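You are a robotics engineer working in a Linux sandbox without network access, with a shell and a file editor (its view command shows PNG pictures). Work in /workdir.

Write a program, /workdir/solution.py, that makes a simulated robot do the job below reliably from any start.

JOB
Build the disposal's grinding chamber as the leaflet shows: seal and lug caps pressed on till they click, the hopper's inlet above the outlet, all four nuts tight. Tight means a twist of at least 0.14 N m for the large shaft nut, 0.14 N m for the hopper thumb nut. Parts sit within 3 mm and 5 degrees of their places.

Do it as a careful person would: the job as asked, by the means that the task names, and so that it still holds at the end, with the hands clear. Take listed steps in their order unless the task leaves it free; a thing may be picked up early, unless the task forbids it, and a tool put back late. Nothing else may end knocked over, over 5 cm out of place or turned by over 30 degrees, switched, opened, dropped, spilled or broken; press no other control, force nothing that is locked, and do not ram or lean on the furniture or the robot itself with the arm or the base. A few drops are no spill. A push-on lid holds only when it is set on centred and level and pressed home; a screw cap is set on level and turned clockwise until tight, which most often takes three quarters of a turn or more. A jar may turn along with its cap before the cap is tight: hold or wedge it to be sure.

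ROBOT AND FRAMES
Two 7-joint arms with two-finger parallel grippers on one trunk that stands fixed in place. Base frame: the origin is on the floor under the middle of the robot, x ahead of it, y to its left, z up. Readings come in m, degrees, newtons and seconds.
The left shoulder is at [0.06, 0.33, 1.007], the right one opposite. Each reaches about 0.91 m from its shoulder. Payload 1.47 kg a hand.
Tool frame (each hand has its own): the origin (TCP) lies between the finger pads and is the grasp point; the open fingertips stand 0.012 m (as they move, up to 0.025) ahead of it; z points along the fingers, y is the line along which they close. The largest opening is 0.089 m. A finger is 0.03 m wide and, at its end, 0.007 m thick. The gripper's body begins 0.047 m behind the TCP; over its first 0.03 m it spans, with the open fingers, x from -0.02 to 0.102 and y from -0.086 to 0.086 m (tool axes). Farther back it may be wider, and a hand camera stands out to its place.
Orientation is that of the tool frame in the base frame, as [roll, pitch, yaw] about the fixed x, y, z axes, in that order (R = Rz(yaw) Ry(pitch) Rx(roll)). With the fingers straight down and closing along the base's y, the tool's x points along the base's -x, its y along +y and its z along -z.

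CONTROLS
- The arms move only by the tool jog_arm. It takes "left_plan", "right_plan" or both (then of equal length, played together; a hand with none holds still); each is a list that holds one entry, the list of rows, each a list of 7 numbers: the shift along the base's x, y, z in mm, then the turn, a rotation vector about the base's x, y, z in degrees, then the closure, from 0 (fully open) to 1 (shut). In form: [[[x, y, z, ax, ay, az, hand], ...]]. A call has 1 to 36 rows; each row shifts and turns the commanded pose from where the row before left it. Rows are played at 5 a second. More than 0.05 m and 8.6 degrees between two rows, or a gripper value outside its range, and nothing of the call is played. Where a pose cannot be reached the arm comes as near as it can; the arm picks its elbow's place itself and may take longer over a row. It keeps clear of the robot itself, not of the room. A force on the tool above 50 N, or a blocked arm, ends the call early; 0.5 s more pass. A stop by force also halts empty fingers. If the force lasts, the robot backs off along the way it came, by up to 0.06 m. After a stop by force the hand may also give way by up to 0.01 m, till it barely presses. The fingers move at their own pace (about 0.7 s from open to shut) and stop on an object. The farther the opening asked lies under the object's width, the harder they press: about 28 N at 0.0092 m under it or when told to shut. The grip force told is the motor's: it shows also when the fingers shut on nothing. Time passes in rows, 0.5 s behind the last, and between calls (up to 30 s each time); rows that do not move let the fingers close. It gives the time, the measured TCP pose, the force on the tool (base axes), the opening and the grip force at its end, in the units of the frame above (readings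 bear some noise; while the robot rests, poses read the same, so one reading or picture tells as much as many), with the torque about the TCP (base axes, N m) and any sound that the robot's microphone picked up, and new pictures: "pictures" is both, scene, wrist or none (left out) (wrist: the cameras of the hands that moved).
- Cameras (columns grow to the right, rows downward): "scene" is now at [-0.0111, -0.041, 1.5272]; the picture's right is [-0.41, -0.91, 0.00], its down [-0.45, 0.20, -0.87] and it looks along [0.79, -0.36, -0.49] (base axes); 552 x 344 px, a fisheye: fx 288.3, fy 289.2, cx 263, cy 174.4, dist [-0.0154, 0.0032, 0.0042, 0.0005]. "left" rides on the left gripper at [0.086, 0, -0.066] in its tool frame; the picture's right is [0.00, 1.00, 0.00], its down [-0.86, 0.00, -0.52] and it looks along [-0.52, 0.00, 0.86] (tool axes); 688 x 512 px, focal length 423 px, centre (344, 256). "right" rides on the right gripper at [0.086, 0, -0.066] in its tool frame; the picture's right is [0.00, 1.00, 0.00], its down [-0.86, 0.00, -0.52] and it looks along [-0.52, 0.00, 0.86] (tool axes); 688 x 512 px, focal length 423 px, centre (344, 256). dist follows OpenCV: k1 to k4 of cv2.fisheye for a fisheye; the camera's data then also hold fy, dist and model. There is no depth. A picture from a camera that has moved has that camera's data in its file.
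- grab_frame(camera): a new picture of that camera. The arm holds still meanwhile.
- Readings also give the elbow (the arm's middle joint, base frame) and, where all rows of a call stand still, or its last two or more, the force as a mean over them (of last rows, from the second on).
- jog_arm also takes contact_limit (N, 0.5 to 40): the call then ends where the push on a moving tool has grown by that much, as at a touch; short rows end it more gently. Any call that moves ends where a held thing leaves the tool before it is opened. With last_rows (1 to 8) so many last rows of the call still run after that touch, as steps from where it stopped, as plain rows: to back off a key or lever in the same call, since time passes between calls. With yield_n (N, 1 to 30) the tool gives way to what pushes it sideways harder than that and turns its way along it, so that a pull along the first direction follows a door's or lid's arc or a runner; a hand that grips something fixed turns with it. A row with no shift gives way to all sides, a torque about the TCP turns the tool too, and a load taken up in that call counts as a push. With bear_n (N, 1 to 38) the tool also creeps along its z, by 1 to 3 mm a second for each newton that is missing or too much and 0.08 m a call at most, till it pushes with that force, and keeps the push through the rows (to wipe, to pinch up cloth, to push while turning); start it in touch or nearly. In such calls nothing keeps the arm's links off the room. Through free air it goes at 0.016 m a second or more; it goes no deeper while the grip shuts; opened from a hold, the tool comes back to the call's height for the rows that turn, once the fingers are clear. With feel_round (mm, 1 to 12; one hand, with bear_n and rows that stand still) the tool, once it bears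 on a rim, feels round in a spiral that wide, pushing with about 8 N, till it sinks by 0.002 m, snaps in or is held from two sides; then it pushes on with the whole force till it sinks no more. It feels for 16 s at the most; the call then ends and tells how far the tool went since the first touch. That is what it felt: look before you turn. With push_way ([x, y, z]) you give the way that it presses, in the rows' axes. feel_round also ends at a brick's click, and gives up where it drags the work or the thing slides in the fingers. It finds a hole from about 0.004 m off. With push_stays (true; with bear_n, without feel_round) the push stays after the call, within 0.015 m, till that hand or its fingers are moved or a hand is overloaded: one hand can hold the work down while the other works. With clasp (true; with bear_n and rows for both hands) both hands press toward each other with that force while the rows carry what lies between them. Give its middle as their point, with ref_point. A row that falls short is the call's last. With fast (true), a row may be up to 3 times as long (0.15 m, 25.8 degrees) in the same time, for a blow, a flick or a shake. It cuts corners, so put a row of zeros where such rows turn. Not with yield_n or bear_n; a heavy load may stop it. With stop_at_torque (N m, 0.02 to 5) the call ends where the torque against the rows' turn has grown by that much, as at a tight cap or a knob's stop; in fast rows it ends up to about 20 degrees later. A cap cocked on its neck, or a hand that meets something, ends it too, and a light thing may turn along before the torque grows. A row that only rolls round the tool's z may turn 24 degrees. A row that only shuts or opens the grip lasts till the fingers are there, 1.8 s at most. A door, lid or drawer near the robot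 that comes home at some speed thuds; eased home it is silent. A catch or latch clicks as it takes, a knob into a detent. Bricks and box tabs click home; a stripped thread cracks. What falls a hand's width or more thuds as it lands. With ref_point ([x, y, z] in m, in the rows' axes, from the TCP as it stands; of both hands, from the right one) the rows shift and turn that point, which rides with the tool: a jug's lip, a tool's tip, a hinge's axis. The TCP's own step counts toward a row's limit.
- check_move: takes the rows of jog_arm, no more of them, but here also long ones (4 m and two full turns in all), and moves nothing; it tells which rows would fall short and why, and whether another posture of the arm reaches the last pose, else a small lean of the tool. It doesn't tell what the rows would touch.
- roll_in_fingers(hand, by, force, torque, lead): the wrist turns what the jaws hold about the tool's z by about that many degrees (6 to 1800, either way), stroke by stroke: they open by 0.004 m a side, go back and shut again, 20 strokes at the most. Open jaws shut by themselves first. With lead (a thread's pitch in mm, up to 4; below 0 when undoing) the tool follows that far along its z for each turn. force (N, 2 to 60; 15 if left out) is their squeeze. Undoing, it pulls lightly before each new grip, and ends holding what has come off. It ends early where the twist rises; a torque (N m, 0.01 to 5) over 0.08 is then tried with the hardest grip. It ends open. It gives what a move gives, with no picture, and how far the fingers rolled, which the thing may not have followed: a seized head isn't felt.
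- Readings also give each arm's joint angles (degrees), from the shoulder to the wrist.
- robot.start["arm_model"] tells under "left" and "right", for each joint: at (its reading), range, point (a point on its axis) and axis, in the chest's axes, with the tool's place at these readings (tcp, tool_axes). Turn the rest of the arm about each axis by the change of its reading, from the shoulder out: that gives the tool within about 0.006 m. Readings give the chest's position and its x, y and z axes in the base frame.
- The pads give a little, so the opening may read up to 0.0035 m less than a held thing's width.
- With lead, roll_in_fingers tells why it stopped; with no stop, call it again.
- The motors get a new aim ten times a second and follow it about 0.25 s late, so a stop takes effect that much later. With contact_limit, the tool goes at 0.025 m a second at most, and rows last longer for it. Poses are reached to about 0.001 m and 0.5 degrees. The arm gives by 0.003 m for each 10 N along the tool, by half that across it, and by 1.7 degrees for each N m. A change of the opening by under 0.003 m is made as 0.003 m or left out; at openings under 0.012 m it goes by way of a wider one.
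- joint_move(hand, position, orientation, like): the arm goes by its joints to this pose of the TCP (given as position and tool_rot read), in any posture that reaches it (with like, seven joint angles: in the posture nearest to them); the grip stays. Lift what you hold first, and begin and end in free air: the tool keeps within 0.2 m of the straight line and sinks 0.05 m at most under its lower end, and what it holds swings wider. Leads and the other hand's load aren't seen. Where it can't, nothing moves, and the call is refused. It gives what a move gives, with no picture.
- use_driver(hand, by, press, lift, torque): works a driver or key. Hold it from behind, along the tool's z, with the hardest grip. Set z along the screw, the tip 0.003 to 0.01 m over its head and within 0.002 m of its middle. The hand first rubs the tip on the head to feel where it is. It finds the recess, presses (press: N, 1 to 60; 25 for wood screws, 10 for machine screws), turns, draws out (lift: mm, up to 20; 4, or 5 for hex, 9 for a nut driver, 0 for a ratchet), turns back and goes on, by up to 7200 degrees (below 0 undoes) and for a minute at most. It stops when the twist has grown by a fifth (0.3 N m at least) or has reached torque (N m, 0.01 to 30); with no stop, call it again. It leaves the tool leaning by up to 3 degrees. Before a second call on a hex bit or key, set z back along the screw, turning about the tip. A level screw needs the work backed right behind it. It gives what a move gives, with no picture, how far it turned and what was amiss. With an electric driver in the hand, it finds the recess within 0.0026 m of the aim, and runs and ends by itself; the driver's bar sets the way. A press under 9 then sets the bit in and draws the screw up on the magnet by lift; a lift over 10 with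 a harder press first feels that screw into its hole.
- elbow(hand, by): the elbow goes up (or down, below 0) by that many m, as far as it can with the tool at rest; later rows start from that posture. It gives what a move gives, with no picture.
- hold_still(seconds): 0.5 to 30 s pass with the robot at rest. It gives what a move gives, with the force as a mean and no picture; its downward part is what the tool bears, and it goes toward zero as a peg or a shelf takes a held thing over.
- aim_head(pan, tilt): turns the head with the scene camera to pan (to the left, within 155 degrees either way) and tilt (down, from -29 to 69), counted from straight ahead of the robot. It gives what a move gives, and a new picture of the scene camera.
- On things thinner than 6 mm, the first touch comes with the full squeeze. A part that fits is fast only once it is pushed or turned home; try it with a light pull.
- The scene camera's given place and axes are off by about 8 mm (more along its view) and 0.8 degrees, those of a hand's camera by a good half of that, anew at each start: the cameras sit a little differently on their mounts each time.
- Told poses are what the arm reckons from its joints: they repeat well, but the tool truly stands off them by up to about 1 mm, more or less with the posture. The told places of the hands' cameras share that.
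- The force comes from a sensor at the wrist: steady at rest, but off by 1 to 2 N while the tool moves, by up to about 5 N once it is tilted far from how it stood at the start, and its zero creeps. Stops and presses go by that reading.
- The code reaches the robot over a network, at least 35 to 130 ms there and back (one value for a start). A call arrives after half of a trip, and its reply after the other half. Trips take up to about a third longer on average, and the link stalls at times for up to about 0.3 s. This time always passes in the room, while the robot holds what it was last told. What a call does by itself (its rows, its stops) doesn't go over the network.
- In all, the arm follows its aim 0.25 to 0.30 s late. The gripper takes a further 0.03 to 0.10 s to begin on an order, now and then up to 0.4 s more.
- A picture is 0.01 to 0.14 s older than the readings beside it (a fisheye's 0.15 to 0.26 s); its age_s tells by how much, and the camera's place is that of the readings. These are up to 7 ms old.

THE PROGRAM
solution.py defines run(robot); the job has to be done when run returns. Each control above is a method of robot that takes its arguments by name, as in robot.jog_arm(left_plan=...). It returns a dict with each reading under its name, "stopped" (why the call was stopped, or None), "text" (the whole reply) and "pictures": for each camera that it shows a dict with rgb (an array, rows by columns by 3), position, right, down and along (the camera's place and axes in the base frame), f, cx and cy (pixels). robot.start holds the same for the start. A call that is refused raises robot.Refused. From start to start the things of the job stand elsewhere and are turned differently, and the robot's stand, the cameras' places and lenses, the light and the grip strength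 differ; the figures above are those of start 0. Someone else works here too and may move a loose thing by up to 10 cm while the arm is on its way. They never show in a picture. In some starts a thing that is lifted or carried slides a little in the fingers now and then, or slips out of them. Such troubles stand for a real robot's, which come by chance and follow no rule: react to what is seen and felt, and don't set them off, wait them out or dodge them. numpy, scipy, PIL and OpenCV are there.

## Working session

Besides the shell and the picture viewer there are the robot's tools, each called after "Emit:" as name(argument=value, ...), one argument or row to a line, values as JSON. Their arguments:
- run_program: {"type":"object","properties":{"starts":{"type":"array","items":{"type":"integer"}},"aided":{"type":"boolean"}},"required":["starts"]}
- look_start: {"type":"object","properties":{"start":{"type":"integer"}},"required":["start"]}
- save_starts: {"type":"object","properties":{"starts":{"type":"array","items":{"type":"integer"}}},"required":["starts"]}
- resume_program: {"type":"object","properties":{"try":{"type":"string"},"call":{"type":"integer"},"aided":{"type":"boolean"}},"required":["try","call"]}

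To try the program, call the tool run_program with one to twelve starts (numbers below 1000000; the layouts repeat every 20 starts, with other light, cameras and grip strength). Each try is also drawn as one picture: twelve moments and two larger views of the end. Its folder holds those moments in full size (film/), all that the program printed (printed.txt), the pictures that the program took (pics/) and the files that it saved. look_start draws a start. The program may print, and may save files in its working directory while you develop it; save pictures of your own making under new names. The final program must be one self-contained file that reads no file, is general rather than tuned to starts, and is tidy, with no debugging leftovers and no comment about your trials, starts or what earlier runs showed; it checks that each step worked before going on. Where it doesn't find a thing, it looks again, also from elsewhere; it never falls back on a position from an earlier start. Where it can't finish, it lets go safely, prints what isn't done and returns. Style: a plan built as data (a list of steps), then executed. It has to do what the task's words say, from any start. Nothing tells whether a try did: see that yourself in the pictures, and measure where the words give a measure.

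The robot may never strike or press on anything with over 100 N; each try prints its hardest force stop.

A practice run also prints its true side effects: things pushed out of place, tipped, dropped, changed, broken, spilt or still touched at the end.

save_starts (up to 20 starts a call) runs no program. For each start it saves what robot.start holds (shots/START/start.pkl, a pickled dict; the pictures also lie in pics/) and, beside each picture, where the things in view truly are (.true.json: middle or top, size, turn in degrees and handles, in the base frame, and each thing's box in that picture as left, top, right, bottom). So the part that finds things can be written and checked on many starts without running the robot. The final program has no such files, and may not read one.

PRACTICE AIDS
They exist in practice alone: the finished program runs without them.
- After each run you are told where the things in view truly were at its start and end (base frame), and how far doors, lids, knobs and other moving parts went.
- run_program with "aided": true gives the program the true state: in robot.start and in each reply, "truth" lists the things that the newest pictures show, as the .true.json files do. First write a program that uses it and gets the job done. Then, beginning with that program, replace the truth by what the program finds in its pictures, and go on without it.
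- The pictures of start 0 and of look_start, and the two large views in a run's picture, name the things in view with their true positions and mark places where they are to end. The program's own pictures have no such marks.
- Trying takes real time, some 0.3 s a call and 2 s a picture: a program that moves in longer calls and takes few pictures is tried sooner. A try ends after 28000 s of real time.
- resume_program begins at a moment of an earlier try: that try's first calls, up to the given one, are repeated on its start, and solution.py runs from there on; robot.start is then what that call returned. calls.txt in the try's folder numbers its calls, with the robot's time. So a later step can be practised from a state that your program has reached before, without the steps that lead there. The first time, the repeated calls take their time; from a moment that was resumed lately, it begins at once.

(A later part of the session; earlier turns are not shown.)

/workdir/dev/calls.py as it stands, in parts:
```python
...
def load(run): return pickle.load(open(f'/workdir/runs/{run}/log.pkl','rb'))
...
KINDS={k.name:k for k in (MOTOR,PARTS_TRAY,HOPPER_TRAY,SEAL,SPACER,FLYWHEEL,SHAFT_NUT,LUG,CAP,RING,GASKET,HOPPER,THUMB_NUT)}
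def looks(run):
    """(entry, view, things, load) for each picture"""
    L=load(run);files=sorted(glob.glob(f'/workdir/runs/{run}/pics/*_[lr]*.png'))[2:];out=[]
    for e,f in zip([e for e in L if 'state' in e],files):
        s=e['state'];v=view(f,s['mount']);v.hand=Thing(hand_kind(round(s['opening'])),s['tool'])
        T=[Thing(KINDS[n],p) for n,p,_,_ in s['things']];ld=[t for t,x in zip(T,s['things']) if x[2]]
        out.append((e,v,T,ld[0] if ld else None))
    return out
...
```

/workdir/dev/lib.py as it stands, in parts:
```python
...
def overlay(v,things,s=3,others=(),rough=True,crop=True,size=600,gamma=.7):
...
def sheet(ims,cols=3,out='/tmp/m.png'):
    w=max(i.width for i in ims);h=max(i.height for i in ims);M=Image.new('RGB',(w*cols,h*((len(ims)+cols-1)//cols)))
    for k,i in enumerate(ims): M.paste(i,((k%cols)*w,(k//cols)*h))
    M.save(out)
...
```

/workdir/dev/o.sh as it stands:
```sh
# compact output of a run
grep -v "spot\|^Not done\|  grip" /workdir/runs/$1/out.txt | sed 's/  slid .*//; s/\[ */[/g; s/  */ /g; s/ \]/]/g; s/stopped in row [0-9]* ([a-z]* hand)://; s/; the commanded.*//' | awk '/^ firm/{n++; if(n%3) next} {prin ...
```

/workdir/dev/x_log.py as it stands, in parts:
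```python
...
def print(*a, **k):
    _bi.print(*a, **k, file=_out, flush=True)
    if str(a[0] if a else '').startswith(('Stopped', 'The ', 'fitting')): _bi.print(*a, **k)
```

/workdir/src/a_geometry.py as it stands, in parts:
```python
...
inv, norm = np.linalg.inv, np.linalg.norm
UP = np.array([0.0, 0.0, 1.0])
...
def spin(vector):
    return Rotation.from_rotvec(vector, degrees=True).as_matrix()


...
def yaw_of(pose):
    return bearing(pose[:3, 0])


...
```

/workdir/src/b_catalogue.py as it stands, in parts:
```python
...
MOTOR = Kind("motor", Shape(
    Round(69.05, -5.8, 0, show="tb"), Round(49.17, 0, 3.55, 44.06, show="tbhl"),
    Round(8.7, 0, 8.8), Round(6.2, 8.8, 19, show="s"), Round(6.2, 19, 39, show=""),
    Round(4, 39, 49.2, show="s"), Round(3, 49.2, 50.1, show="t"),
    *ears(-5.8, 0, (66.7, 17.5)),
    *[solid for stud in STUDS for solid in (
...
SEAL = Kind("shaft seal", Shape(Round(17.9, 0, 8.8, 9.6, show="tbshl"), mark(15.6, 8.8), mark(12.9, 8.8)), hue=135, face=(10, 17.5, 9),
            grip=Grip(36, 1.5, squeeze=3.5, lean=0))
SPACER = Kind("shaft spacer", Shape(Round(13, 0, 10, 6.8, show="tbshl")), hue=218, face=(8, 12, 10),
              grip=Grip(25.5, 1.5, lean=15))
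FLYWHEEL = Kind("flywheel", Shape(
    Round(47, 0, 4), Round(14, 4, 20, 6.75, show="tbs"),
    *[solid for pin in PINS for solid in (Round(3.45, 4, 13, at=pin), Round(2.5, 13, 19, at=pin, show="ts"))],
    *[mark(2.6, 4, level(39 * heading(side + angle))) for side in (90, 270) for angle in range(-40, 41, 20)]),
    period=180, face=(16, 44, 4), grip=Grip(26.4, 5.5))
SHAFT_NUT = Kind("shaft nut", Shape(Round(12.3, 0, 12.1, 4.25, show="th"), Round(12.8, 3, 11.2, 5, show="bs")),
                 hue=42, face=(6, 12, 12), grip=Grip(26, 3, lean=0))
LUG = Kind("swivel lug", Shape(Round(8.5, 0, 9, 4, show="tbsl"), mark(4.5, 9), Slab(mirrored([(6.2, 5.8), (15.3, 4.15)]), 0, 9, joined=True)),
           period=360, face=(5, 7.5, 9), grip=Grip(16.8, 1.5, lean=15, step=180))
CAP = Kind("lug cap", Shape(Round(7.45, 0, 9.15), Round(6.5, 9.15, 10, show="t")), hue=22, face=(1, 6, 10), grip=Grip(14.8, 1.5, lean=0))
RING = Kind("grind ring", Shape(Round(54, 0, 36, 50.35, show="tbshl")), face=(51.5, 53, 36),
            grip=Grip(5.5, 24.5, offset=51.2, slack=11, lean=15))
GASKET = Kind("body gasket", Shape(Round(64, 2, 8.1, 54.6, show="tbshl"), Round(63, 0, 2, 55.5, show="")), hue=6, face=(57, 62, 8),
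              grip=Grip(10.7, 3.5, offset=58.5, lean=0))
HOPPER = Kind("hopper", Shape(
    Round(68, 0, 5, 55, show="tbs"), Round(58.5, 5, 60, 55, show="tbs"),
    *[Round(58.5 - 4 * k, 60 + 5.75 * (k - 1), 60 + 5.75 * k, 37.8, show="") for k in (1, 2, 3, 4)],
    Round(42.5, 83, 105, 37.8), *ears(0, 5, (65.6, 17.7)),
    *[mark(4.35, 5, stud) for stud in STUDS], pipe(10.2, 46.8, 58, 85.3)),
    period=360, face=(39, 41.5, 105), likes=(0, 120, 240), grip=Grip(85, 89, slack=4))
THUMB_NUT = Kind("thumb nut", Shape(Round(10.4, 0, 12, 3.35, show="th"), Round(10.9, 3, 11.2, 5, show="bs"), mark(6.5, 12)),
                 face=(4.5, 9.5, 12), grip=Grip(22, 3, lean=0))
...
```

View /workdir/start0/pics/000_scene.png

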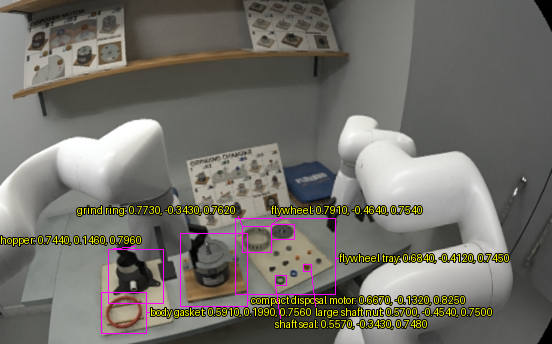

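```bash
cd /workdir/dev; cat > tr.py <<'E'
from calls import *
NAMES={'compact disposal motor':MOTOR,'shaft spacer':SPACER,'flywheel':FLYWHEEL,'swivel lug':LUG,'grind ring':RING,'body gasket':GASKET,'hopper':HOPPER,'shaft seal':SEAL,'large shaft nut':SHAFT_NUT,'lug cap':CAP,'hopper thumb nut':THUMB_NUT}
if __name__=='__main__':
  L=load(sys.argv[1])
  for e in L:
    if 'state' not in e: continue
    s=e['state'];ld=[x for x in s['things'] if x[2]]
    if not ld: continue
    n,P=ld[0][:2];tr=e['reply'].get('truth')
    if isinstance(tr,dict): tr=[t for v in tr.values() for t in v]
    c=[t for t in tr or [] if NAMES.get(t['name']) is KINDS[n]]
    if not c: print(e['n'],n,'no truth');continue
    t=min(c,key=lambda t:norm(1000*np.array(t['centre'])-P[:3,3]))
    ax=spin(yaw_of(s['tool'])*UP)
    print(e['n'],n,s['where'][-2],((1000*np.array(t['centre'])-P[:3,3])@ax).round(1),(1000*np.array(t['foot_top_z'])-P[2,3]).round(1),t.get('yaw'),round(yaw_of(P)),t['size'],round(s['opening'],1))
E
python3 - <<'E'
import pickle
L=pickle.load(open('/workdir/runs/020_start14/log.pkl','rb'))
e=[e for e in L if 'state' in e][30]
print(str(e['reply']['truth'])[:1500])
E
python3 tr.py 020_start14; python3 tr.py 020_start6
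```

```text
[{'name': 'compact disposal motor', 'centre': [0.586, -0.052, 0.825], 'size': [0.2, 0.203, 0.171], 'yaw': -175.0, 'tilt': 0, 'foot_top_z': [0.74, 0.911]}, {'name': 'shaft spacer', 'centre': [0.586, -0.049, 0.923], 'size': [0.026, 0.025, 0.01], 'yaw': -73.0, 'tilt': 0, 'foot_top_z': [0.918, 0.928]}, {'name': 'flywheel', 'centre': [0.76, -0.359, 0.754], 'size': [0.094, 0.094, 0.02], 'yaw': -89.0, 'tilt': 0, 'foot_top_z': [0.744, 0.764]}, {'name': 'swivel lug', 'centre': [0.597, -0.218, 0.748], 'size': [0.024, 0.017, 0.009], 'yaw': -89.0, 'tilt': 0, 'foot_top_z': [0.744, 0.753]}, {'name': 'swivel lug', 'centre': [0.599, -0.274, 0.748], 'size': [0.024, 0.017, 0.009], 'yaw': -89.0, 'tilt': 0, 'foot_top_z': [0.744, 0.753]}, {'name': 'grind ring', 'centre': [0.754, -0.238, 0.762], 'size': [0.108, 0.108, 0.036], 'yaw': -89.0, 'tilt': 0, 'foot_top_z': [0.744, 0.78]}, {'name': 'body gasket', 'centre': [0.614, 0.278, 0.756], 'size': [0.128, 0.128, 0.008], 'yaw': -81.0, 'tilt': 0, 'foot_top_z': [0.752, 0.76]}, {'name': 'hopper', 'centre': [0.773, 0.251, 0.796], 'size': [0.183, 0.188, 0.105], 'yaw': -81.0, 'tilt': 0, 'foot_top_z': [0.744, 0.849]}, {'name': 'shaft seal', 'centre': [0.585, -0.05, 0.866], 'size': [0.036, 0.034, 0.009], 'yaw': -54.0, 'tilt': 0, 'foot_top_z': [0.861, 0.87]}, {'name': 'large shaft nut', 'centre': [0.542, -0.328, 0.75], 'size': [0.026, 0.025, 0.012], 'yaw': -89.0, 'tilt': 0, 'foot_top_z': [0.744, 0.756]}, {'name': 'lug cap', 'centre': [0.6, -0.327, 0.749], 'size
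96 shaft seal bring [-1.3  0.2  3.6] [-0.4  8.6] -89.0 151 [0.036, 0.034, 0.009] 34.1
99 shaft seal bring [ 0.  -1.6  3.9] [-0.1  8.9] -89.0 150 [0.036, 0.034, 0.009] 34.1
104 shaft seal mount [ 0.1 -1.   4.2] [-0.8  8.2] -54.0 -175 [0.036, 0.034, 0.009] 34.1
130 shaft spacer bring [-1.5  0.2  5.1] [ 0.1 10.1] -89.0 165 [0.026, 0.025, 0.01] 25.2
133 shaft spacer bring [-0.2 -0.4  5.1] [ 0.1 10.1] -89.0 165 [0.026, 0.025, 0.01] 25.2
138 shaft spacer mount [ 0.5 -0.9  5. ] [ 0. 10.] -73.0 -175 [0.026, 0.025, 0.01] 24.7
159 flywheel bring [ 0.9 -0.2  9.8] [-0.2 19.8] -89.0 91 [0.094, 0.094, 0.02] 27.1
162 flywheel bring [ 0.7 -0.1  9.6] [-0.4 19.6] -89.0 91 [0.094, 0.094, 0.02] 27.1
167 flywheel mount [0.  0.5 9.6] [-0.4 19.6] 0.0 -175 [0.094, 0.094, 0.02] 26.9
188 shaft nut bring [0.2 0.  5.9] [-0.1 11.9] -89.0 109 [0.026, 0.025, 0.012] 25.2
191 shaft nut bring [-0.  -0.3  5.2] [-0.8 11.2] -89.0 109 [0.026, 0.025, 0.012] 25.2
196 shaft nut mount [-0.3 -0.1  5.9] [-0.1 11.9] -15.0 -175 [0.026, 0.025, 0.012] 24.7
230 swivel lug bring [ 4.4 -0.6  5.2] [0.2 9.2] -88.0 -91 [0.024, 0.017, 0.009] 16.8
233 swivel lug bring [ 4.1 -0.6  4.2] [0.2 9.2] -88.0 -90 [0.024, 0.017, 0.009] 16.8
238 swivel lug mount [6.  1.1 4.7] [-1.3 10.7] -162.0 -175 [0.024, 0.017, 0.009] 16.3
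258 swivel lug bring [-3.1  0.2  5.2] [0.2 9.2] -88.0 -89 [0.024, 0.017, 0.009] 16.8
261 swivel lug bring [-4.2 -0.5  4.5] [0.5 9.5] -88.0 -88 [0.024, 0.017, 0.009] 16.8
266 swivel lug mount [-3.7 -1.1  4.4] [-0.6  9.4] -174.0 -174 [0.024, 0.017, 0.009] 16.8
286 lug cap bring [-0.6 -0.5  6.2] [ 1.2 11.2] -89.0 -165 [0.015, 0.015, 0.01] 14.9
289 lug cap bring [ 1.  -0.8  6. ] [ 1. 11.] -89.0 -165 [0.015, 0.015, 0.01] 14.9
294 lug cap mount [ 1.1 -1.4  6.1] [ 1.1 11.1] -100.0 -175 [0.015, 0.015, 0.01] 14.9
315 lug cap bring [0.4 0.2 6.3] [ 1.3 11.3] -88.0 -180 [0.015, 0.015, 0.01] 14.9
318 lug cap bring [ 1.5 -0.2  6.4] [ 1.4 11.4] -88.0 -180 [0.015, 0.015, 0.01] 14.9
323 lug cap mount [ 1.4 -1.   6.5] [ 1.5 11.5] -82.0 -174 [0.015, 0.015, 0.01] 14.9
360 grind ring bring [-0.5  0.5 18. ] [-0. 36.] -89.0 165 [0.108, 0.108, 0.036] 6.0
363 grind ring bring [ 0.  -0.2 17.3] [-0.7 36.3] -89.0 165 [0.108, 0.108, 0.036] 6.0
368 grind ring mount [ 0.2 -0.3 14.2] [-5.8 33.2] -70.0 -175 [0.108, 0.108, 0.036] 6.0
47 shaft seal bring [ 0.1 -0.   4.6] [0.6 9.6] -134.0 -90 [0.036, 0.034, 0.009] 34.1
50 shaft seal bring [-0.4 -0.7  4.5] [0.5 9.5] -134.0 -90 [0.036, 0.034, 0.009] 34.1
55 shaft seal mount [-0.8 -1.3  5. ] [-0.  9.] -98.0 -54 [0.036, 0.034, 0.009] 34.1
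81 shaft spacer bring [0.5 0.2 6.1] [ 1.1 11.1] -134.0 -90 [0.026, 0.025, 0.01] 26.0
84 shaft spacer bring [ 0.5 -0.4  5.4] [ 0.4 10.4] -134.0 -90 [0.026, 0.025, 0.01] 26.0
89 shaft spacer mount [-0.1 -1.   6.1] [ 1.1 11.1] -97.0 -54 [0.026, 0.025, 0.01] 26.0
109 flywheel bring [-0.5  0.2 10.9] [ 0.9 20.9] -134.0 -133 [0.094, 0.094, 0.02] 27.2
112 flywheel bring [ 0.2 -0.4 11.3] [ 1.3 21.3] -134.0 -134 [0.094, 0.094, 0.02] 27.2
117 flywheel mount [ 0.7 -0.  10.5] [ 0.5 21.5] -54.0 -53 [0.094, 0.094, 0.02] 27.2
137 shaft nut bring [-1.  -0.6  6.6] [ 0.6 12.6] -134.0 -153 [0.026, 0.025, 0.012] 24.8
140 shaft nut bring [-0.6  0.   7. ] [ 1. 13.] -134.0 -153 [0.026, 0.025, 0.012] 24.8
145 shaft nut mount [-1.1 -0.7  5.2] [-0.8 11.2] -33.0 -53 [0.026, 0.025, 0.012] 24.8
178 swivel lug bring [4.5 0.5 5.7] [0.7 9.7] -134.0 -133 [0.024, 0.017, 0.009] 16.8
181 swivel lug bring [ 4.2 -0.3  6.1] [ 1.1 10.1] -134.0 -133 [0.024, 0.017, 0.009] 16.8
186 swivel lug mount [ 4.1 -0.1  6.2] [ 1.2 10.2] -55.0 -53 [0.024, 0.017, 0.009] 16.8
207 swivel lug bring [4.7 0.2 5.8] [0.8 9.8] -133.0 -133 [0.024, 0.017, 0.009] 16.8
210 swivel lug bring [ 3.9 -0.3  5.3] [ 0.3 10.3] -133.0 -133 [0.024, 0.017, 0.009] 16.8
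215 swivel lug mount [3.8 0.2 5.2] [ 1.2 10.2] -54.0 -53 [0.024, 0.017, 0.009] 16.8
235 lug cap bring [ 0.4 -0.   6.8] [ 1.8 11.8] -133.0 -45 [0.015, 0.015, 0.01] 14.8
238 lug cap bring [ 0.5 -1.   6.7] [ 1.7 11.7] -133.0 -45 [0.015, 0.015, 0.01] 14.8
243 lug cap mount [ 0.1 -1.2  6.2] [ 1.2 11.2] -142.0 -54 [0.015, 0.015, 0.01] 14.8
276 lug cap bring [-0.5  0.6  6.7] [ 1.7 11.7] -126.0 -135 [0.015, 0.015, 0.01] 14.8
279 lug cap bring [1.4 0.3 6.2] [ 1.2 11.2] -126.0 -135 [0.015, 0.015, 0.01] 14.8
284 lug cap mount [ 0.3 -0.4  6.1] [ 1.1 12.1] -45.0 -55 [0.015, 0.015, 0.01] 14.8
308 grind ring bring [ 0.3 -0.1 18.5] [ 0.5 36.5] -134.0 -75 [0.108, 0.108, 0.036] 6.0
311 grind ring bring [-0.9 -1.5 17.9] [-0.1 36.9] -134.0 -75 [0.108, 0.108, 0.036] 6.0
316 grind ring mount [-0.5 -0.7 18.8] [ 0.8 36.8] -112.0 -54 [0.108, 0.108, 0.036] 6.0
336 body gasket bring [-0.3 -0.   5.5] [ 1.5 10.5] -127.0 -15 [0.128, 0.128, 0.008] 10.8
339 body gasket bring [-0.7 -0.6  5.9] [1.9 9.9] -127.0 -15 [0.128, 0.128, 0.008] 10.8
344 body gasket mount [-0.9  0.4  5.6] [ 1.6 10.6] -165.0 -53 [0.128, 0.128, 0.008] 10.8
365 hopper bring [ 8.7 -0.3 52.9] [  0.9 105.9] -127.0 -127 [0.183, 0.188, 0.105] 84.8
368 hopper bring [ 8.6 -1.  53.4] [  0.4 106.4] -127.0 -126 [0.183, 0.188, 0.105] 84.8
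373 hopper mount [ 8.9 -0.3 53.4] [  0.4 105.4] -54.0 -53 [0.183, 0.188, 0.105] 84.8
```

```bash
cd /workdir/dev; python3 - <<'E'
from tr import *
L=load('020_start14')
for e in L:
    if e['n'] in (162,167,233,238,363,368):
        for t in e['reply']['truth']:
            if t['centre'][2]>.77 and t['name'] in('flywheel','swivel lug','grind ring'): print(e['n'],t)
for e in L:
    if e['n'] in (164,165,235,236,365,366): print(e['n'],e['name'],e['reply']['text'][:900],'\n')
E
python3 calls.py 020_start14 355 380; python3 calls.py 020_start6 244 280
```

```text
162 {'name': 'flywheel', 'centre': [0.761, -0.359, 0.794], 'size': [0.094, 0.094, 0.02], 'yaw': -89.0, 'tilt': 0, 'foot_top_z': [0.784, 0.804]}
167 {'name': 'flywheel', 'centre': [0.585, -0.049, 0.928], 'size': [0.094, 0.094, 0.02], 'yaw': 0.0, 'tilt': 0, 'foot_top_z': [0.918, 0.938]}
233 {'name': 'flywheel', 'centre': [0.586, -0.05, 0.89], 'size': [0.094, 0.094, 0.02], 'yaw': 5.0, 'tilt': 0, 'foot_top_z': [0.88, 0.9]}
233 {'name': 'swivel lug', 'centre': [0.597, -0.218, 0.788], 'size': [0.024, 0.017, 0.009], 'yaw': -88.0, 'tilt': 0, 'foot_top_z': [0.784, 0.793]}
238 {'name': 'flywheel', 'centre': [0.586, -0.05, 0.89], 'size': [0.094, 0.094, 0.02], 'yaw': 5.0, 'tilt': 0, 'foot_top_z': [0.88, 0.9]}
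238 {'name': 'swivel lug', 'centre': [0.611, -0.048, 0.912], 'size': [0.024, 0.017, 0.009], 'yaw': -162.0, 'tilt': 5, 'foot_top_z': [0.906, 0.918]}
363 {'name': 'flywheel', 'centre': [0.586, -0.05, 0.89], 'size': [0.094, 0.094, 0.02], 'yaw': 6.0, 'tilt': 0, 'foot_top_z': [0.88, 0.9]}
363 {'name': 'grind ring', 'centre': [0.753, -0.237, 0.801], 'size': [0.108, 0.108, 0.036], 'yaw': -89.0, 'tilt': 1, 'foot_top_z': [0.783, 0.82]}
368 {'name': 'flywheel', 'centre': [0.586, -0.05, 0.89], 'size': [0.094, 0.094, 0.02], 'yaw': 6.0, 'tilt': 0, 'foot_top_z': [0.88, 0.9]}
368 {'name': 'swivel lug', 'centre': [0.613, -0.047, 0.889], 'size': [0.024, 0.017, 0.009], 'yaw': -173.0, 'tilt': 0, 'foot_top_z': [0.884, 0.893]}
368 {'name': 'swivel lug', 'centre': [0.552, -0.053, 0.889], 'size': [0.024, 0.017, 0.009], 'yaw': -175.0, 'tilt': 0, 'foot_top_z': [0.884, 0.893]}
368 {'name': 'grind ring', 'centre': [0.586, -0.05, 0.935], 'size': [0.108, 0.108, 0.036], 'yaw': -70.0, 'tilt': 1, 'foot_top_z': [0.915, 0.954]}
164 joint_move clock: 258.3
left_position: [0.3001, 0.4099, 1.0701]
left_tool_rot: [179.8, 0.0, 0.1]
left_force: [0.2, 0.3, -0.3]
left_moment: [-0.03, 0.04, 0.01]
left_opening: 0.0888
left_finger_force: 0.2
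left_joint angles: [-17.4, -44.5, -0.7, 136.7, -0.4, 87.8, -17.8]
left_elbow: [-0.1, 0.2799, 1.253]
right_position: [0.5844, -0.05, 0.986]
right_tool_rot: [179.9, 0.0, 34.9]
right_force: [0.3, 0.1, -3.0]
right_moment: [-0.02, 0.06, 0.0]
right_opening: 0.0269
right_finger_force: 28.0
right_joint angles: [13.0, 25.3, 19.8, 81.7, -8.7, 74.5, -1.5]
right_elbow: [0.2219, -0.2739, 1.2509]
chest position: [-0.0002, -0.0001, 1.007]
chest axes: [[1.0, 0.0, 0.0], [0.0, 1.0, 0.0], [0.0, 0.0, 1.0]]
head pan, tilt: [3.1, 57.0] 

165 jog_arm clock: 259.3
left_position: [0.3003, 0.4098, 1.0701]
left_tool_rot: [179.8, 0.0, 0.1]
left_force: [0.3, 0.3, -0.2]
left_moment: [-0.03, 0.06, 0.01]
left_opening: 0.0888
left_finger_force: 0.0
left_joint angles: [-17.4, -44.5, -0.7, 136.7, -0.3, 87.8, -17.8]
left_elbow: [-0.1, 0.2799, 1.253]
right_position: [0.5849, -0.0498, 0.9486]
right_tool_rot: [179.9, 0.0, 34.8]
right_force: [0.1, -0.1, -2.6]
right_moment: [0.02, 0.03, 0.0]
right_opening: 0.0269
right_finger_force: 28.0
right_joint angles: [12.9, 26.3, 19.4, 86.4, -9.2, 68.9, -1.0]
right_elbow: [0.226, -0.2739, 1.248]
right joints allow a turn about the tool's z of: [190.0, -190.0]
chest position: [-0.0002, -0.0001, 1.007]
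chest axes: [[1.0, 0.0, 0.0], [0.0, 1.0, 0.0], [0.0, 0.0, 1.0]]
head pan, tilt: [3.1, 57.0] 

235 joint_move clock: 427.4
left_position: [0.3004, 0.4098, 1.0702]
left_tool_rot: [179.8, 0.0, 0.1]
left_force: [0.0, 0.6, 0.1]
left_moment: [-0.09, 0.0, 0.01]
left_opening: 0.0888
left_finger_force: 0.1
left_joint angles: [-17.3, -44.5, -0.8, 136.7, -0.4, 87.8, -17.7]
left_elbow: [-0.1003, 0.2811, 1.253]
right_position: [0.616, -0.0472, 0.9833]
right_tool_rot: [-180.0, -0.3, -176.3]
right_force: [0.5, -0.5, -0.3]
right_moment: [0.06, 0.07, 0.0]
right_opening: 0.0163
right_finger_force: 27.3
right_joint angles: [12.6, 33.0, 21.4, 70.8, -11.6, 78.5, -150.5]
right_elbow: [0.2521, -0.268, 1.226]
chest position: [-0.0002, -0.0001, 1.007]
chest axes: [[1.0, 0.0, 0.0], [0.0, 1.0, 0.0], [0.0, 0.0, 1.0]]
head pan, tilt: [3.1, 57.0] 

236 jog_arm clock: 428.6
left_position: [0.3004, 0.4099, 1.0702]
left_tool_rot: [179.8, 0.0, 0.1]
left_force: [-0.1, 0.6, 0.0]
left_moment: [-0.08, -0.01, 0.01]
left_opening: 0.0888
left_finger_force: 0.2
left_joint angles: [-17.3, -44.5, -0.8, 136.7, -0.4, 87.8, -17.7]
left_elbow: [-0.1003, 0.2811, 1.253]
right_position: [0.6171, -0.0465, 0.9345]
right_tool_rot: [179.6, 0.1, -175.8]
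right_force: [0.0, -0.4, -0.2]
right_moment: [0.04, 0.01, -0.01]
right_opening: 0.0163
right_finger_force: 28.0
right_joint angles: [11.5, 33.6, 21.5, 78.2, -12.1, 70.2, -150.4]
right_elbow: [0.2551, -0.271, 1.2239]
right joints allow a turn about the tool's z of: [350.0, -30.0]
chest position: [-0.0002, -0.0001, 1.007]
chest axes: [[1.0, 0.0, 0.0], [0.0, 1.0, 0.0], [0.0, 0.0, 1.0]]
head pan, tilt: [3.1, 57.0] 

365 joint_move clock: 598.7
left_position: [0.3001, 0.4097, 1.0702]
left_tool_rot: [179.8, 0.0, 0.1]
left_force: [0.1, 0.5, 0.1]
left_moment: [-0.07, 0.0, 0.01]
left_opening: 0.0888
left_finger_force: 0.1
left_joint angles: [-17.3, -44.5, -0.8, 136.7, -0.4, 87.8, -17.7]
left_elbow: [-0.101, 0.2811, 1.2532]
right_position: [0.5568, -0.0078, 1.006]
right_tool_rot: [179.6, 0.3, 34.9]
right_force: [0.1, -0.3, -1.7]
right_moment: [0.14, 0.09, 0.0]
right_opening: 0.006
right_finger_force: 27.9
right_joint angles: [18.1, 24.9, 20.0, 78.9, -8.8, 77.9, 3.4]
right_elbow: [0.214, -0.2612, 1.2519]
chest position: [-0.0002, -0.0, 1.007]
chest axes: [[1.0, 0.0, -0.0001], [0.0, 1.0, 0.0], [0.0001, 0.0, 1.0]]
head pan, tilt: [3.1, 57.0] 

366 jog_arm clock: 599.7
left_position: [0.3003, 0.4094, 1.0702]
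left_tool_rot: [179.8, 0.0, 0.1]
left_force: [0.2, 0.6, 0.1]
left_moment: [-0.08, 0.01, 0.01]
left_opening: 0.0888
left_finger_force: 0.0
left_joint angles: [-17.3, -44.5, -0.8, 136.7, -0.4, 87.8, -17.7]
left_elbow: [-0.101, 0.2811, 1.2532]
right_position: [0.5572, -0.0082, 0.9691]
right_tool_rot: [179.6, 0.3, 34.8]
right_force: [0.2, -0.6, -1.9]
right_moment: [0.2, 0.1, 0.0]
right_opening: 0.006
right_finger_force: 27.1
right_joint angles: [17.7, 25.4, 19.7, 84.3, -9.1, 72.1, 3.7]
right_elbow: [0.217, -0.2611, 1.2511]
right joints allow a turn about the tool's z of: [180.0, -190.0]
chest position: [-0.0002, -0.0001, 1.007]
chest axes: [[1.0, 0.0, 0.0], [0.0, 1.0, 0.0], [0.0, 0.0, 1.0]]
head pan, tilt: [3.1, 57.0] 

356 587 jog_a r 2 [ -0.1  -0.6 -10.   -0.4   0.3  -0.4]  -> [ 740.8 -187.8  808.2] az15 w16.1 F [-0.2 -0.3  0.5] M-0.01 
357 589 jog_a r 8 [ -0.1   0.1 -15.3   0.1  -0.2   0.1] {'contact_limit': 4.0} -> [ 740.7 -187.8  792.8] az15 w16.1 F [ 0.  -0.3  0.2] M0.00 
358 590 jog_a r 1 [0. 0. 0. 0. 0. 0.]  -> [ 740.8 -187.9  793. ] az15 w6.0 F [ 1.1 -0.6  0.2] M0.04 
361 593 jog_a r 4 [ 0.  0. 40.  0.  0.  0.]  -> [ 740.7 -187.9  833.3] az15 w6.0 F [ 0.  -0.5 -2.2] M0.00 
364 597 jog_a r 9 [-29.4  -6.1 174.4   0.    0.    0. ]  -> [ 711.4 -194.1 1007.1] az15 w6.0 F [-0.2 -0.4 -2.1] M0.01 
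365 599 joint r    -> [ 556.8   -7.8 1006. ] az35 w6.0 F [ 0.1 -0.3 -1.7] M0.00 
366 600 jog_a r 2 [  0.3  -0.2 -37.   -0.1   0.1   0.1]  -> [557.2  -8.2 969.1] az35 w6.0 F [ 0.2 -0.6 -1.9] M0.00 
369 602 jog_a r 2 [-0.7  1.8 -6.8 -3.1 -0.8 -0.2]  -> [556.7  -6.2 962.6] az35 w6.0 F [ 0.2 -0.2 -2.4] M0.00 
370 609 jog_a r 32 [ -0.2  -0.2 -57.   -0.1   0.1   0. ] {'contact_limit': 4.0} -> [557.   -5.7 913.6] az35 w6.0 F [ 0.4 -0.5 -1.1] M-0.01 stopped in row 30 (right hand): the force on the tool changed by as much as was asked; the commanded pose now 
371 610 jog_a r 6 [ 0.  0. -8.  0.  0.  0.] {'contact_limit': 6} -> [556.8  -6.  913.6] az35 w6.0 F [ 0.  -0.3 -1. ] M0.00 stopped in row 4 (right hand): the force on the tool changed by as much as was asked; the commanded pose now l
372 628 jog_a r 3 [0. 0. 0. 0. 0. 0.] {'bear_n': 8, 'feel_round': 3} -> [555.6  -8.3 912. ] az37 w6.0 F [-0.9 -2.2  5.2] M-0.01 
244 402 jog_a r 2 [ 1.2  1.1 -6.1  0.  -0.1  0.1]  -> [ 499.9 -448.3  928.2] az-54 w14.8 F [0.2 0.6 0.6] M-0.01 
245 404 jog_a r 7 [  0.1  -0.7 -11.2   0.   -0.1   0.1] {'contact_limit': 4.0} -> [ 500.4 -448.8  922.4] az-54 w14.8 F [-0.3  0.3 -0.2] M-0.01 stopped in row 6 (right hand): the force on the tool changed by as much as was asked; the commanded pose now l
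246 406 jog_a r 17 [  0.   0. -25.   0.   0.   0.] {'contact_limit': 14} -> [ 500.4 -448.1  919.3] az-54 w14.8 F [-0.8  1.2  2.7] M-0.02 stopped in row 9 (right hand): the force on the tool changed by as much as was asked; the commanded pose now l heard: snap
247 408 jog_a r 1 [0. 0. 0. 0. 0. 0.]  -> [ 500.3 -448.1  918.4] az-54 w23.1 F [0.  0.4 0.4] M-0.01 
248 410 jog_a r 6 [ 0.  0. 30.  0.  0.  0.]  -> [ 500.3 -448.1  947.4] az-54 w23.1 F [-0.1  0.4  0.3] M-0.03 
251 413 jog_a r 2 [ 0.   0.  34.2  0.   0.   0. ]  -> [ 500.5 -447.9  981.7] az-54 w23.1 F [ 0.   0.3 -0.4] M-0.02 
252 415 joint r    -> [ 243.1 -693.2  981.3] az-60 w23.1 F [-0.1  0.2  0.2] M-0.02 
253 417 jog_a r 1 [0. 0. 0. 0. 0. 0.]  -> [ 241.5 -693.9  981.2] az-60 w23.1 F [0.3 0.1 0.2] M-0.02 
256 420 jog_a r 8 [   0.5    1.1 -171.5    0.1    0.2   -0.2]  -> [ 242.3 -692.8  809.6] az-60 w23.1 F [0.5 0.1 0.4] M-0.01 
257 422 jog_a r 5 [ -0.2  -0.  -17.4  -0.2  -0.    0.2] {'contact_limit': 4.0} -> [ 242.5 -693.4  792.7] az-60 w23.1 F [-0.1 -0.1  0.2] M-0.01 
260 426 jog_a r 9 [  0.    0.  188.8   0.    0.    0. ]  -> [ 242.  -692.8  981.9] az-60 w23.1 F [ 0.5  0.8 -0.2] M-0.02 
261 427 joint r    -> [ 221.  -650.8 1056.8] az-63 w23.1 F [0.6 0.5 0.3] M-0.06 
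264 431 joint r    -> [ 266.8 -741.4  981.2] az-135 w23.1 F [-0.2  0.6  0.5] M-0.02 
265 432 jog_a r 1 [0. 0. 0. 0. 0. 0.]  -> [ 266.8 -741.5  981.3] az-135 w23.1 F [0.4 0.5 0.4] M-0.02 
268 435 jog_a r 8 [   0.8   -0.2 -171.6    0.    -0.1   -0.3]  -> [ 267.7 -741.8  809.7] az-135 w23.1 F [ 0.6 -0.1  0.7] M-0.01 
269 437 jog_a r 5 [ -0.1   0.2 -17.5   0.    0.1   0.2] {'contact_limit': 4.0} -> [ 267.4 -741.4  791.7] az-135 w23.1 F [0.4 0.1 0.4] M-0.01 
272 439 jog_a r 2 [ -0.4   0.  -10.    0.1   0.2   0.2]  -> [ 267.7 -741.8  782.3] az-135 w23.1 F [-0.1  0.2  0.2] M-0.01 
273 441 jog_a r 7 [ -0.7   0.2 -12.7  -0.2  -0.2  -0.3] {'contact_limit': 4.0} -> [ 266.2 -741.9  769.3] az-135 w23.1 F [0.  0.1 0.6] M0.00 
274 442 jog_a r 1 [0. 0. 0. 0. 0. 0.]  -> [ 266.2 -741.9  769.2] az-135 w14.8 F [-0.1  0.1  0.4] M0.00 
277 445 jog_a r 4 [ 0.  0. 40.  0.  0.  0.]  -> [ 266.7 -741.6  808.9] az-135 w14.8 F [ 0.4 -0.1  0.2] M-0.02 
280 448 jog_a r 8 [  0.    0.  173.6   0.    0.    0. ]  -> [ 266.3 -741.8  982.5] az-135 w14.8 F [ 0.2 -0.3 -0.5] M-0.02 
```

```bash
cd /workdir/dev; python3 - <<'E'
from tr import *
A=looks('020_start14')
ims=[]
for e,v,T,ld in A:
    if e['n'] in (162,167,233,238,363,368):
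        ims.append(overlay(v,[ld],3,size=480))
sheet(ims,3)
E
```

```text
(no output)
```

View /tmp/m.png

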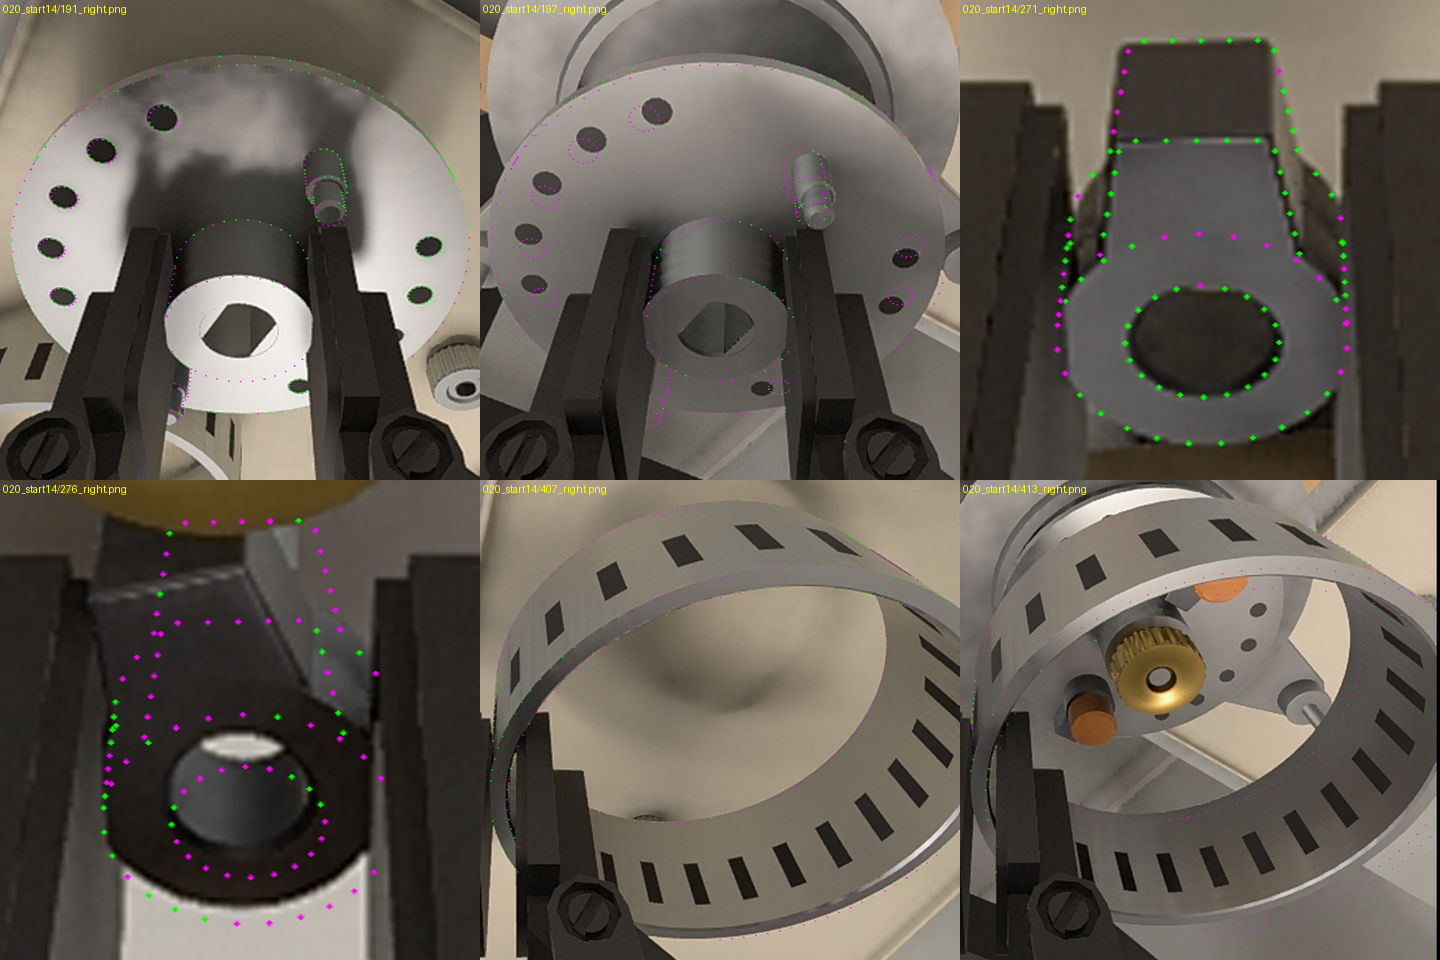

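```bash
cd /workdir/dev; python3 calls.py 020_start1 84 100 | cut -c1-260; sh o.sh 020_start3 2000 | grep -A1 "PICK shaft nut"; python3 calls.py 020_start3 200 222 | cut -c1-330;  python3 calls.py 020_start6 155 168 | cut -c1-330
```

```text
PICK shaft nut right cost 1.3 lean 0 az 0 264.2; firm [-0.23 0.76 0.] [-0. -0.1 -0.] 0.86; track motor [0.33 -0.11 -0.19] -0.05 0.76; down [-0.05 -0.36 8.56] [-0.4 -0.1 -0.1]
[0 0.11 M-0.01 F0 a114][228 0.11 M-0.04 F0 a114][456 0.11 M-0.03 F3 a114][684 0.11 M-0.05 F0 a114][912 0.11 M-0.02 F0 a114][1140 0.11 M-0.05 F1 a114][1368 0.11 M-0.05 F1 a114][1596 0.11 M-0.05 F0 a114][1824 STOP 0.11 M-0.20 F1 a112][1938 STOP 0.17 M-0.20 F1 a5][1973 STOP 0.23 M-0.25 F1 a11][2008 STOP 0.17 M-0.26 F1 a11] stroke 114; track motor [-0.23 0.01 0.12] 0.03 0.78; CONFIRM [0.1 0.17 1.28] -0.0 0.78
200 324 jog_a r 30 [ 0.   0.  -0.7  0.   0.  -0.1]  -> [613.  -84.3 934.2] az-25 w26.1 F [-3.1 -0.1  0.2] M-0.03 
201 334 jog_a r 30 [-0.2 -0.  -1.2  0.   0.   0.3]  -> [613.2 -84.3 932.7] az-25 w25.5 F [0.  0.3 0. ] M-0.05 
202 342 jog_a r 30 [ 0.   0.  -0.5  0.   0.  -0.2]  -> [612.8 -84.1 932.2] az-25 w24.9 F [-0.3  0.3  0. ] M-0.02 
203 351 jog_a r 30 [-0.   0.  -0.8  0.   0.  -0.4]  -> [613.2 -84.2 931.2] az-25 w26.1 F [-0.4  0.3 -0.1] M-0.05 
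204 360 jog_a r 30 [-0.   0.  -0.6  0.   0.   0.2]  -> [612.8 -84.2 930.4] az-25 w25.5 F [-0.1  0.7  0.1] M-0.05 
205 368 jog_a r 30 [-0.   0.  -0.6  0.   0.  -0.1]  -> [613.  -84.3 930.4] az-25 w24.9 F [-0.1  0.4  0.1] M-0.05 
206 377 jog_a r 30 [-0.   0.  -1.4  0.   0.   0. ]  -> [613.1 -84.4 929.2] az-23 w24.9 F [-0.1  0.5 -0.2] M-0.20 stopped in row 30 (right hand): the torque grew by the amount asked; the commanded pose is now the measured on
207 381 jog_a r 29 [-0.   0.  -0.4  0.   0.  41.9]  -> [613.2 -84.7 929.2] az84 w24.9 F [-0.2  0.5 -0.1] M-0.20 stopped in row 12 (right hand): the torque grew by the amount asked; the commanded pose is now the measured on
208 384 jog_a r 25 [ -0.    0.   -0.9   0.    0.  -65.4]  -> [613.  -84.3 928.2] az78 w24.9 F [-0.5  0.2  0. ] M-0.25 stopped in row 9 (right hand): the torque grew by the amount asked; the commanded pose is now the measured one
209 387 jog_a r 25 [ -0.    0.    0.    0.    0.  -59.2]  -> [613.  -84.4 928.3] az78 w24.9 F [-0.4  0.4  0.2] M-0.26 stopped in row 10 (right hand): the torque grew by the amount asked; the commanded pose is now the measured on
210 388 jog_a r 1 [0. 0. 0. 0. 0. 0.]  -> [613.  -84.4 928.3] az79 w33.9 F [-0.3 -0.1  0. ] M-0.01 
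211 390 jog_a r 6 [ 0.  0. 30.  0.  0.  0.]  -> [612.7 -84.5 958.9] az79 w33.9 F [-0.2  0.  -0.1] M-0.03 
214 393 jog_a r 2 [ 0.   0.  23.5  0.   0.   0. ]  -> [613.3 -84.8 981.6] az79 w33.9 F [-0.2  0.  -0.1] M-0.01 
215 395 joint r    -> [ 629.4 -270.   981.9] az91 w33.9 F [-0.2 -0.1 -0.2] M-0.02 
216 397 jog_a r 1 [0. 0. 0. 0. 0. 0.]  -> [ 629.2 -271.9  981.7] az91 w27.3 F [-0.1 -0.3  0. ] M-0.01 
219 400 jog_a r 8 [  -0.3    0.1 -171.3   -0.     0.     0.2]  -> [ 629.4 -271.7  810.5] az91 w27.3 F [-0.1 -0.1  0. ] M-0.02 
220 402 jog_a r 5 [ -0.5  -0.  -18.5  -0.    0.    0.2] {'contact_limit': 4.0} -> [ 628.1 -271.6  791.4] az91 w27.3 F [-0.2 -0.1 -0.1] M-0.01 
155 275 jog_a r 30 [ 0.   0.  -0.8  0.   0.  -0. ]  -> [ 517.5 -472.9  930.3] az-75 w26.0 F [-0.4  0.5  2.9] M-0.04 
156 284 jog_a r 30 [-0.   0.  -1.4  0.   0.   0.3]  -> [ 517.4 -473.1  928. ] az-74 w25.6 F [-0.8 -1.3  0.1] M-0.03 
157 292 jog_a r 30 [-0.  -0.1  0.1  0.   0.  -0.1]  -> [ 517.3 -472.9  929. ] az-59 w24.8 F [-0.4  0.6  0.1] M-0.15 stopped in row 29 (right hand): the torque grew by the amount asked; the commanded pose is now the measured on
158 295 jog_a r 29 [-0.   0.  -1.2  0.   0.  29.1]  -> [ 517.2 -473.   928. ] az40 w25.2 F [0.1 0.5 0.3] M-0.03 stopped in row 11 (right hand): the torque grew by the amount asked; the commanded pose is now the measured on
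159 297 jog_a r 25 [  0.    0.   -0.6   0.    0.  -69.9]  -> [ 517.2 -473.   928. ] az37 w24.8 F [0.3 0.5 0.2] M-0.11 stopped in row 8 (right hand): the torque grew by the amount asked; the commanded pose is now the measured one
160 300 jog_a r 25 [  0.    0.   -0.7   0.    0.  -67.7]  -> [ 517.4 -472.9  928. ] az39 w24.8 F [0.8 0.5 0.2] M-0.20 stopped in row 7 (right hand): the torque grew by the amount asked; the commanded pose is now the measured one
161 301 jog_a r 1 [0. 0. 0. 0. 0. 0.]  -> [ 517.4 -472.9  927.9] az39 w34.1 F [0.  0.3 0.3] M-0.02 
162 303 jog_a r 6 [ 0.  0. 30.  0.  0.  0.]  -> [ 517.  -472.8  958.4] az39 w34.1 F [ 0.2 -0.3  0.4] M-0.03 
165 305 jog_a r 2 [ 0.   0.  23.1  0.   0.   0. ]  -> [ 516.9 -472.8  981.2] az39 w34.1 F [0.  0.2 0.1] M-0.02 
166 309 joint r    -> [ 356.5 -572.2  981.3] az-134 w34.1 F [0.3 0.2 0. ] M-0.02 
167 310 jog_a r 1 [0. 0. 0. 0. 0. 0.]  -> [ 356.5 -572.2  981.4] az-134 w27.2 F [ 0.3  0.2 -0.1] M-0.02 
```

```bash
cd /workdir; ls runs; cat runs/020_start3/printed.txt | head -30; for r in runs/01[789]_start*; do echo $r; grep -h -o "\[[0-9]* .*" $r/out.txt 2>/dev/null | tail -2 | cut -c1-900; done; head -c 1500 runs/020_start1/out.txt
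```

```text
002_start1
003_start1
004_start1
005_start0
005_start1
005_start6
006_start1
007_start1
008_start0
008_start1
008_start6
008_start8
009_start1
010_start1
011_start1
012_start1
013_start1
014_start14
015_start0
015_start13
015_start6
015_start8
016_start13
016_start6
017_start1
017_start3
018_start1
018_start3
019_start1
019_start3
020_start1
020_start14
020_start3
020_start6
fitting a body gasket: the motor is not where it was
Stopped while fitting a body gasket: the motor is not where it was.
runs/017_start1
runs/017_start3
runs/018_start1
runs/018_start3
[ 0.4 -0.8  0. ] 0.62
[360 0.01 z8.7 F4][540 0.02 z7.8 F4][720 0.01 z8.1 F3][900 0.02 z6.7 F4][1080 0.01 z6.4 F5][1260 0.01 z6.1 F5][1440 0.01 z4.8 F7][1620 0.00 z5.0 F5][1800 0.00 z3.8 F8][1980 0.04 z3.2 F13][2160 0.01 z2.5 F13][2340 0.17 z0.9 F14][2520 0.04 z2.7 F19]fitting a shaft nut: the nut is not between the fingers
runs/019_start1
[ 0.1 -0.4 -0.3] [-0.2  0.1  0.3]
[ 0.4  0.1 -0. ] 0.87  slid [-0.22  0.18 -0.43] [0.4 0.2 0. ] 0.88
runs/019_start3
[ 0.1 -0.7 -0. ] 0.87
[342 0.00 z9.6 F3][570 0.02 z9.6 F3][798 0.01 z8.0 F0][1026 0.01 z8.4 F3][1254 0.02 z6.5 F1][1482 0.01 z6.1 F0][1710 0.02 z5.1 F0][1938 0.01 z4.7 F0][2166 0.19 z3.9 F3][2280 0.05 z2.8 F1][2508 0.02 z3.0 F1][2736 0.00 z2.9 F1][2964 0.00 z2.7 F1][3192 0.02 z3.5 F3][3420 0.00 z3.0 F2][3648 0.01 z2.6 F0][3876 0.05 z3.5 F3][4104 0.02 z2.9 F0][4332 0.01 z2.8 F0][4560 0.01 z3.3 F1][4788 0.02 z3.2 F0][5016 0.04 z2.7 F3][5244 0.02 z3.2 F1]fitting a shaft nut: the nut does not get tight
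CAL right [2.25 0.76 6.26] [-0.27  0.04 -0.02] [444.85 -23.13 860.8 ] -93.44 0.88
CAL left [ 4.03  1.91 -3.2 ] [-0.12 -0.26 -0.06] [374.85 305.29 751.48] 0.0 0.96
PICK shaft seal right cost 0.3 lean 0 az 0 53.3
  spot [ 0.39  0.07 -0.02] 0.0 0.98
  spot [-0.08 -0.03  0.39] -0.0 0.91
  grip 35.7 0.1 [ 0.   0.4 -0.2] [ 0.9 -0.1 -0.4]
  firm [-0.4   1.21 -0.  ] [-0.  -0.1  0. ] 0.56  slid [-10.04   0.22  -8.44] [-0.1  5.2 -0. ] 0.85
fitting a shaft seal: stopped in row 4 (right hand): the held thing left the tool; the commanded pose is now the measured one
Stopped while fitting a shaft seal: stopped in row 4 (right hand): the held thing left the tool; the commanded pose is now the measured one.
Not done: fitting a shaft seal; fitting a shaft spacer; fitting a flywheel; fitting a shaft nut; fitting a swivel lug; fitting a swivel lug; fitting a lug cap; fitting a lug cap; truing up the flywheel and its lugs; fitting a grind ring; fitting a body gasket; fitting a hopper; fitting a thumb nut; fitting a thumb nut; fitting a thumb nut; pushing the motor back to its place; clearing the hands.
```

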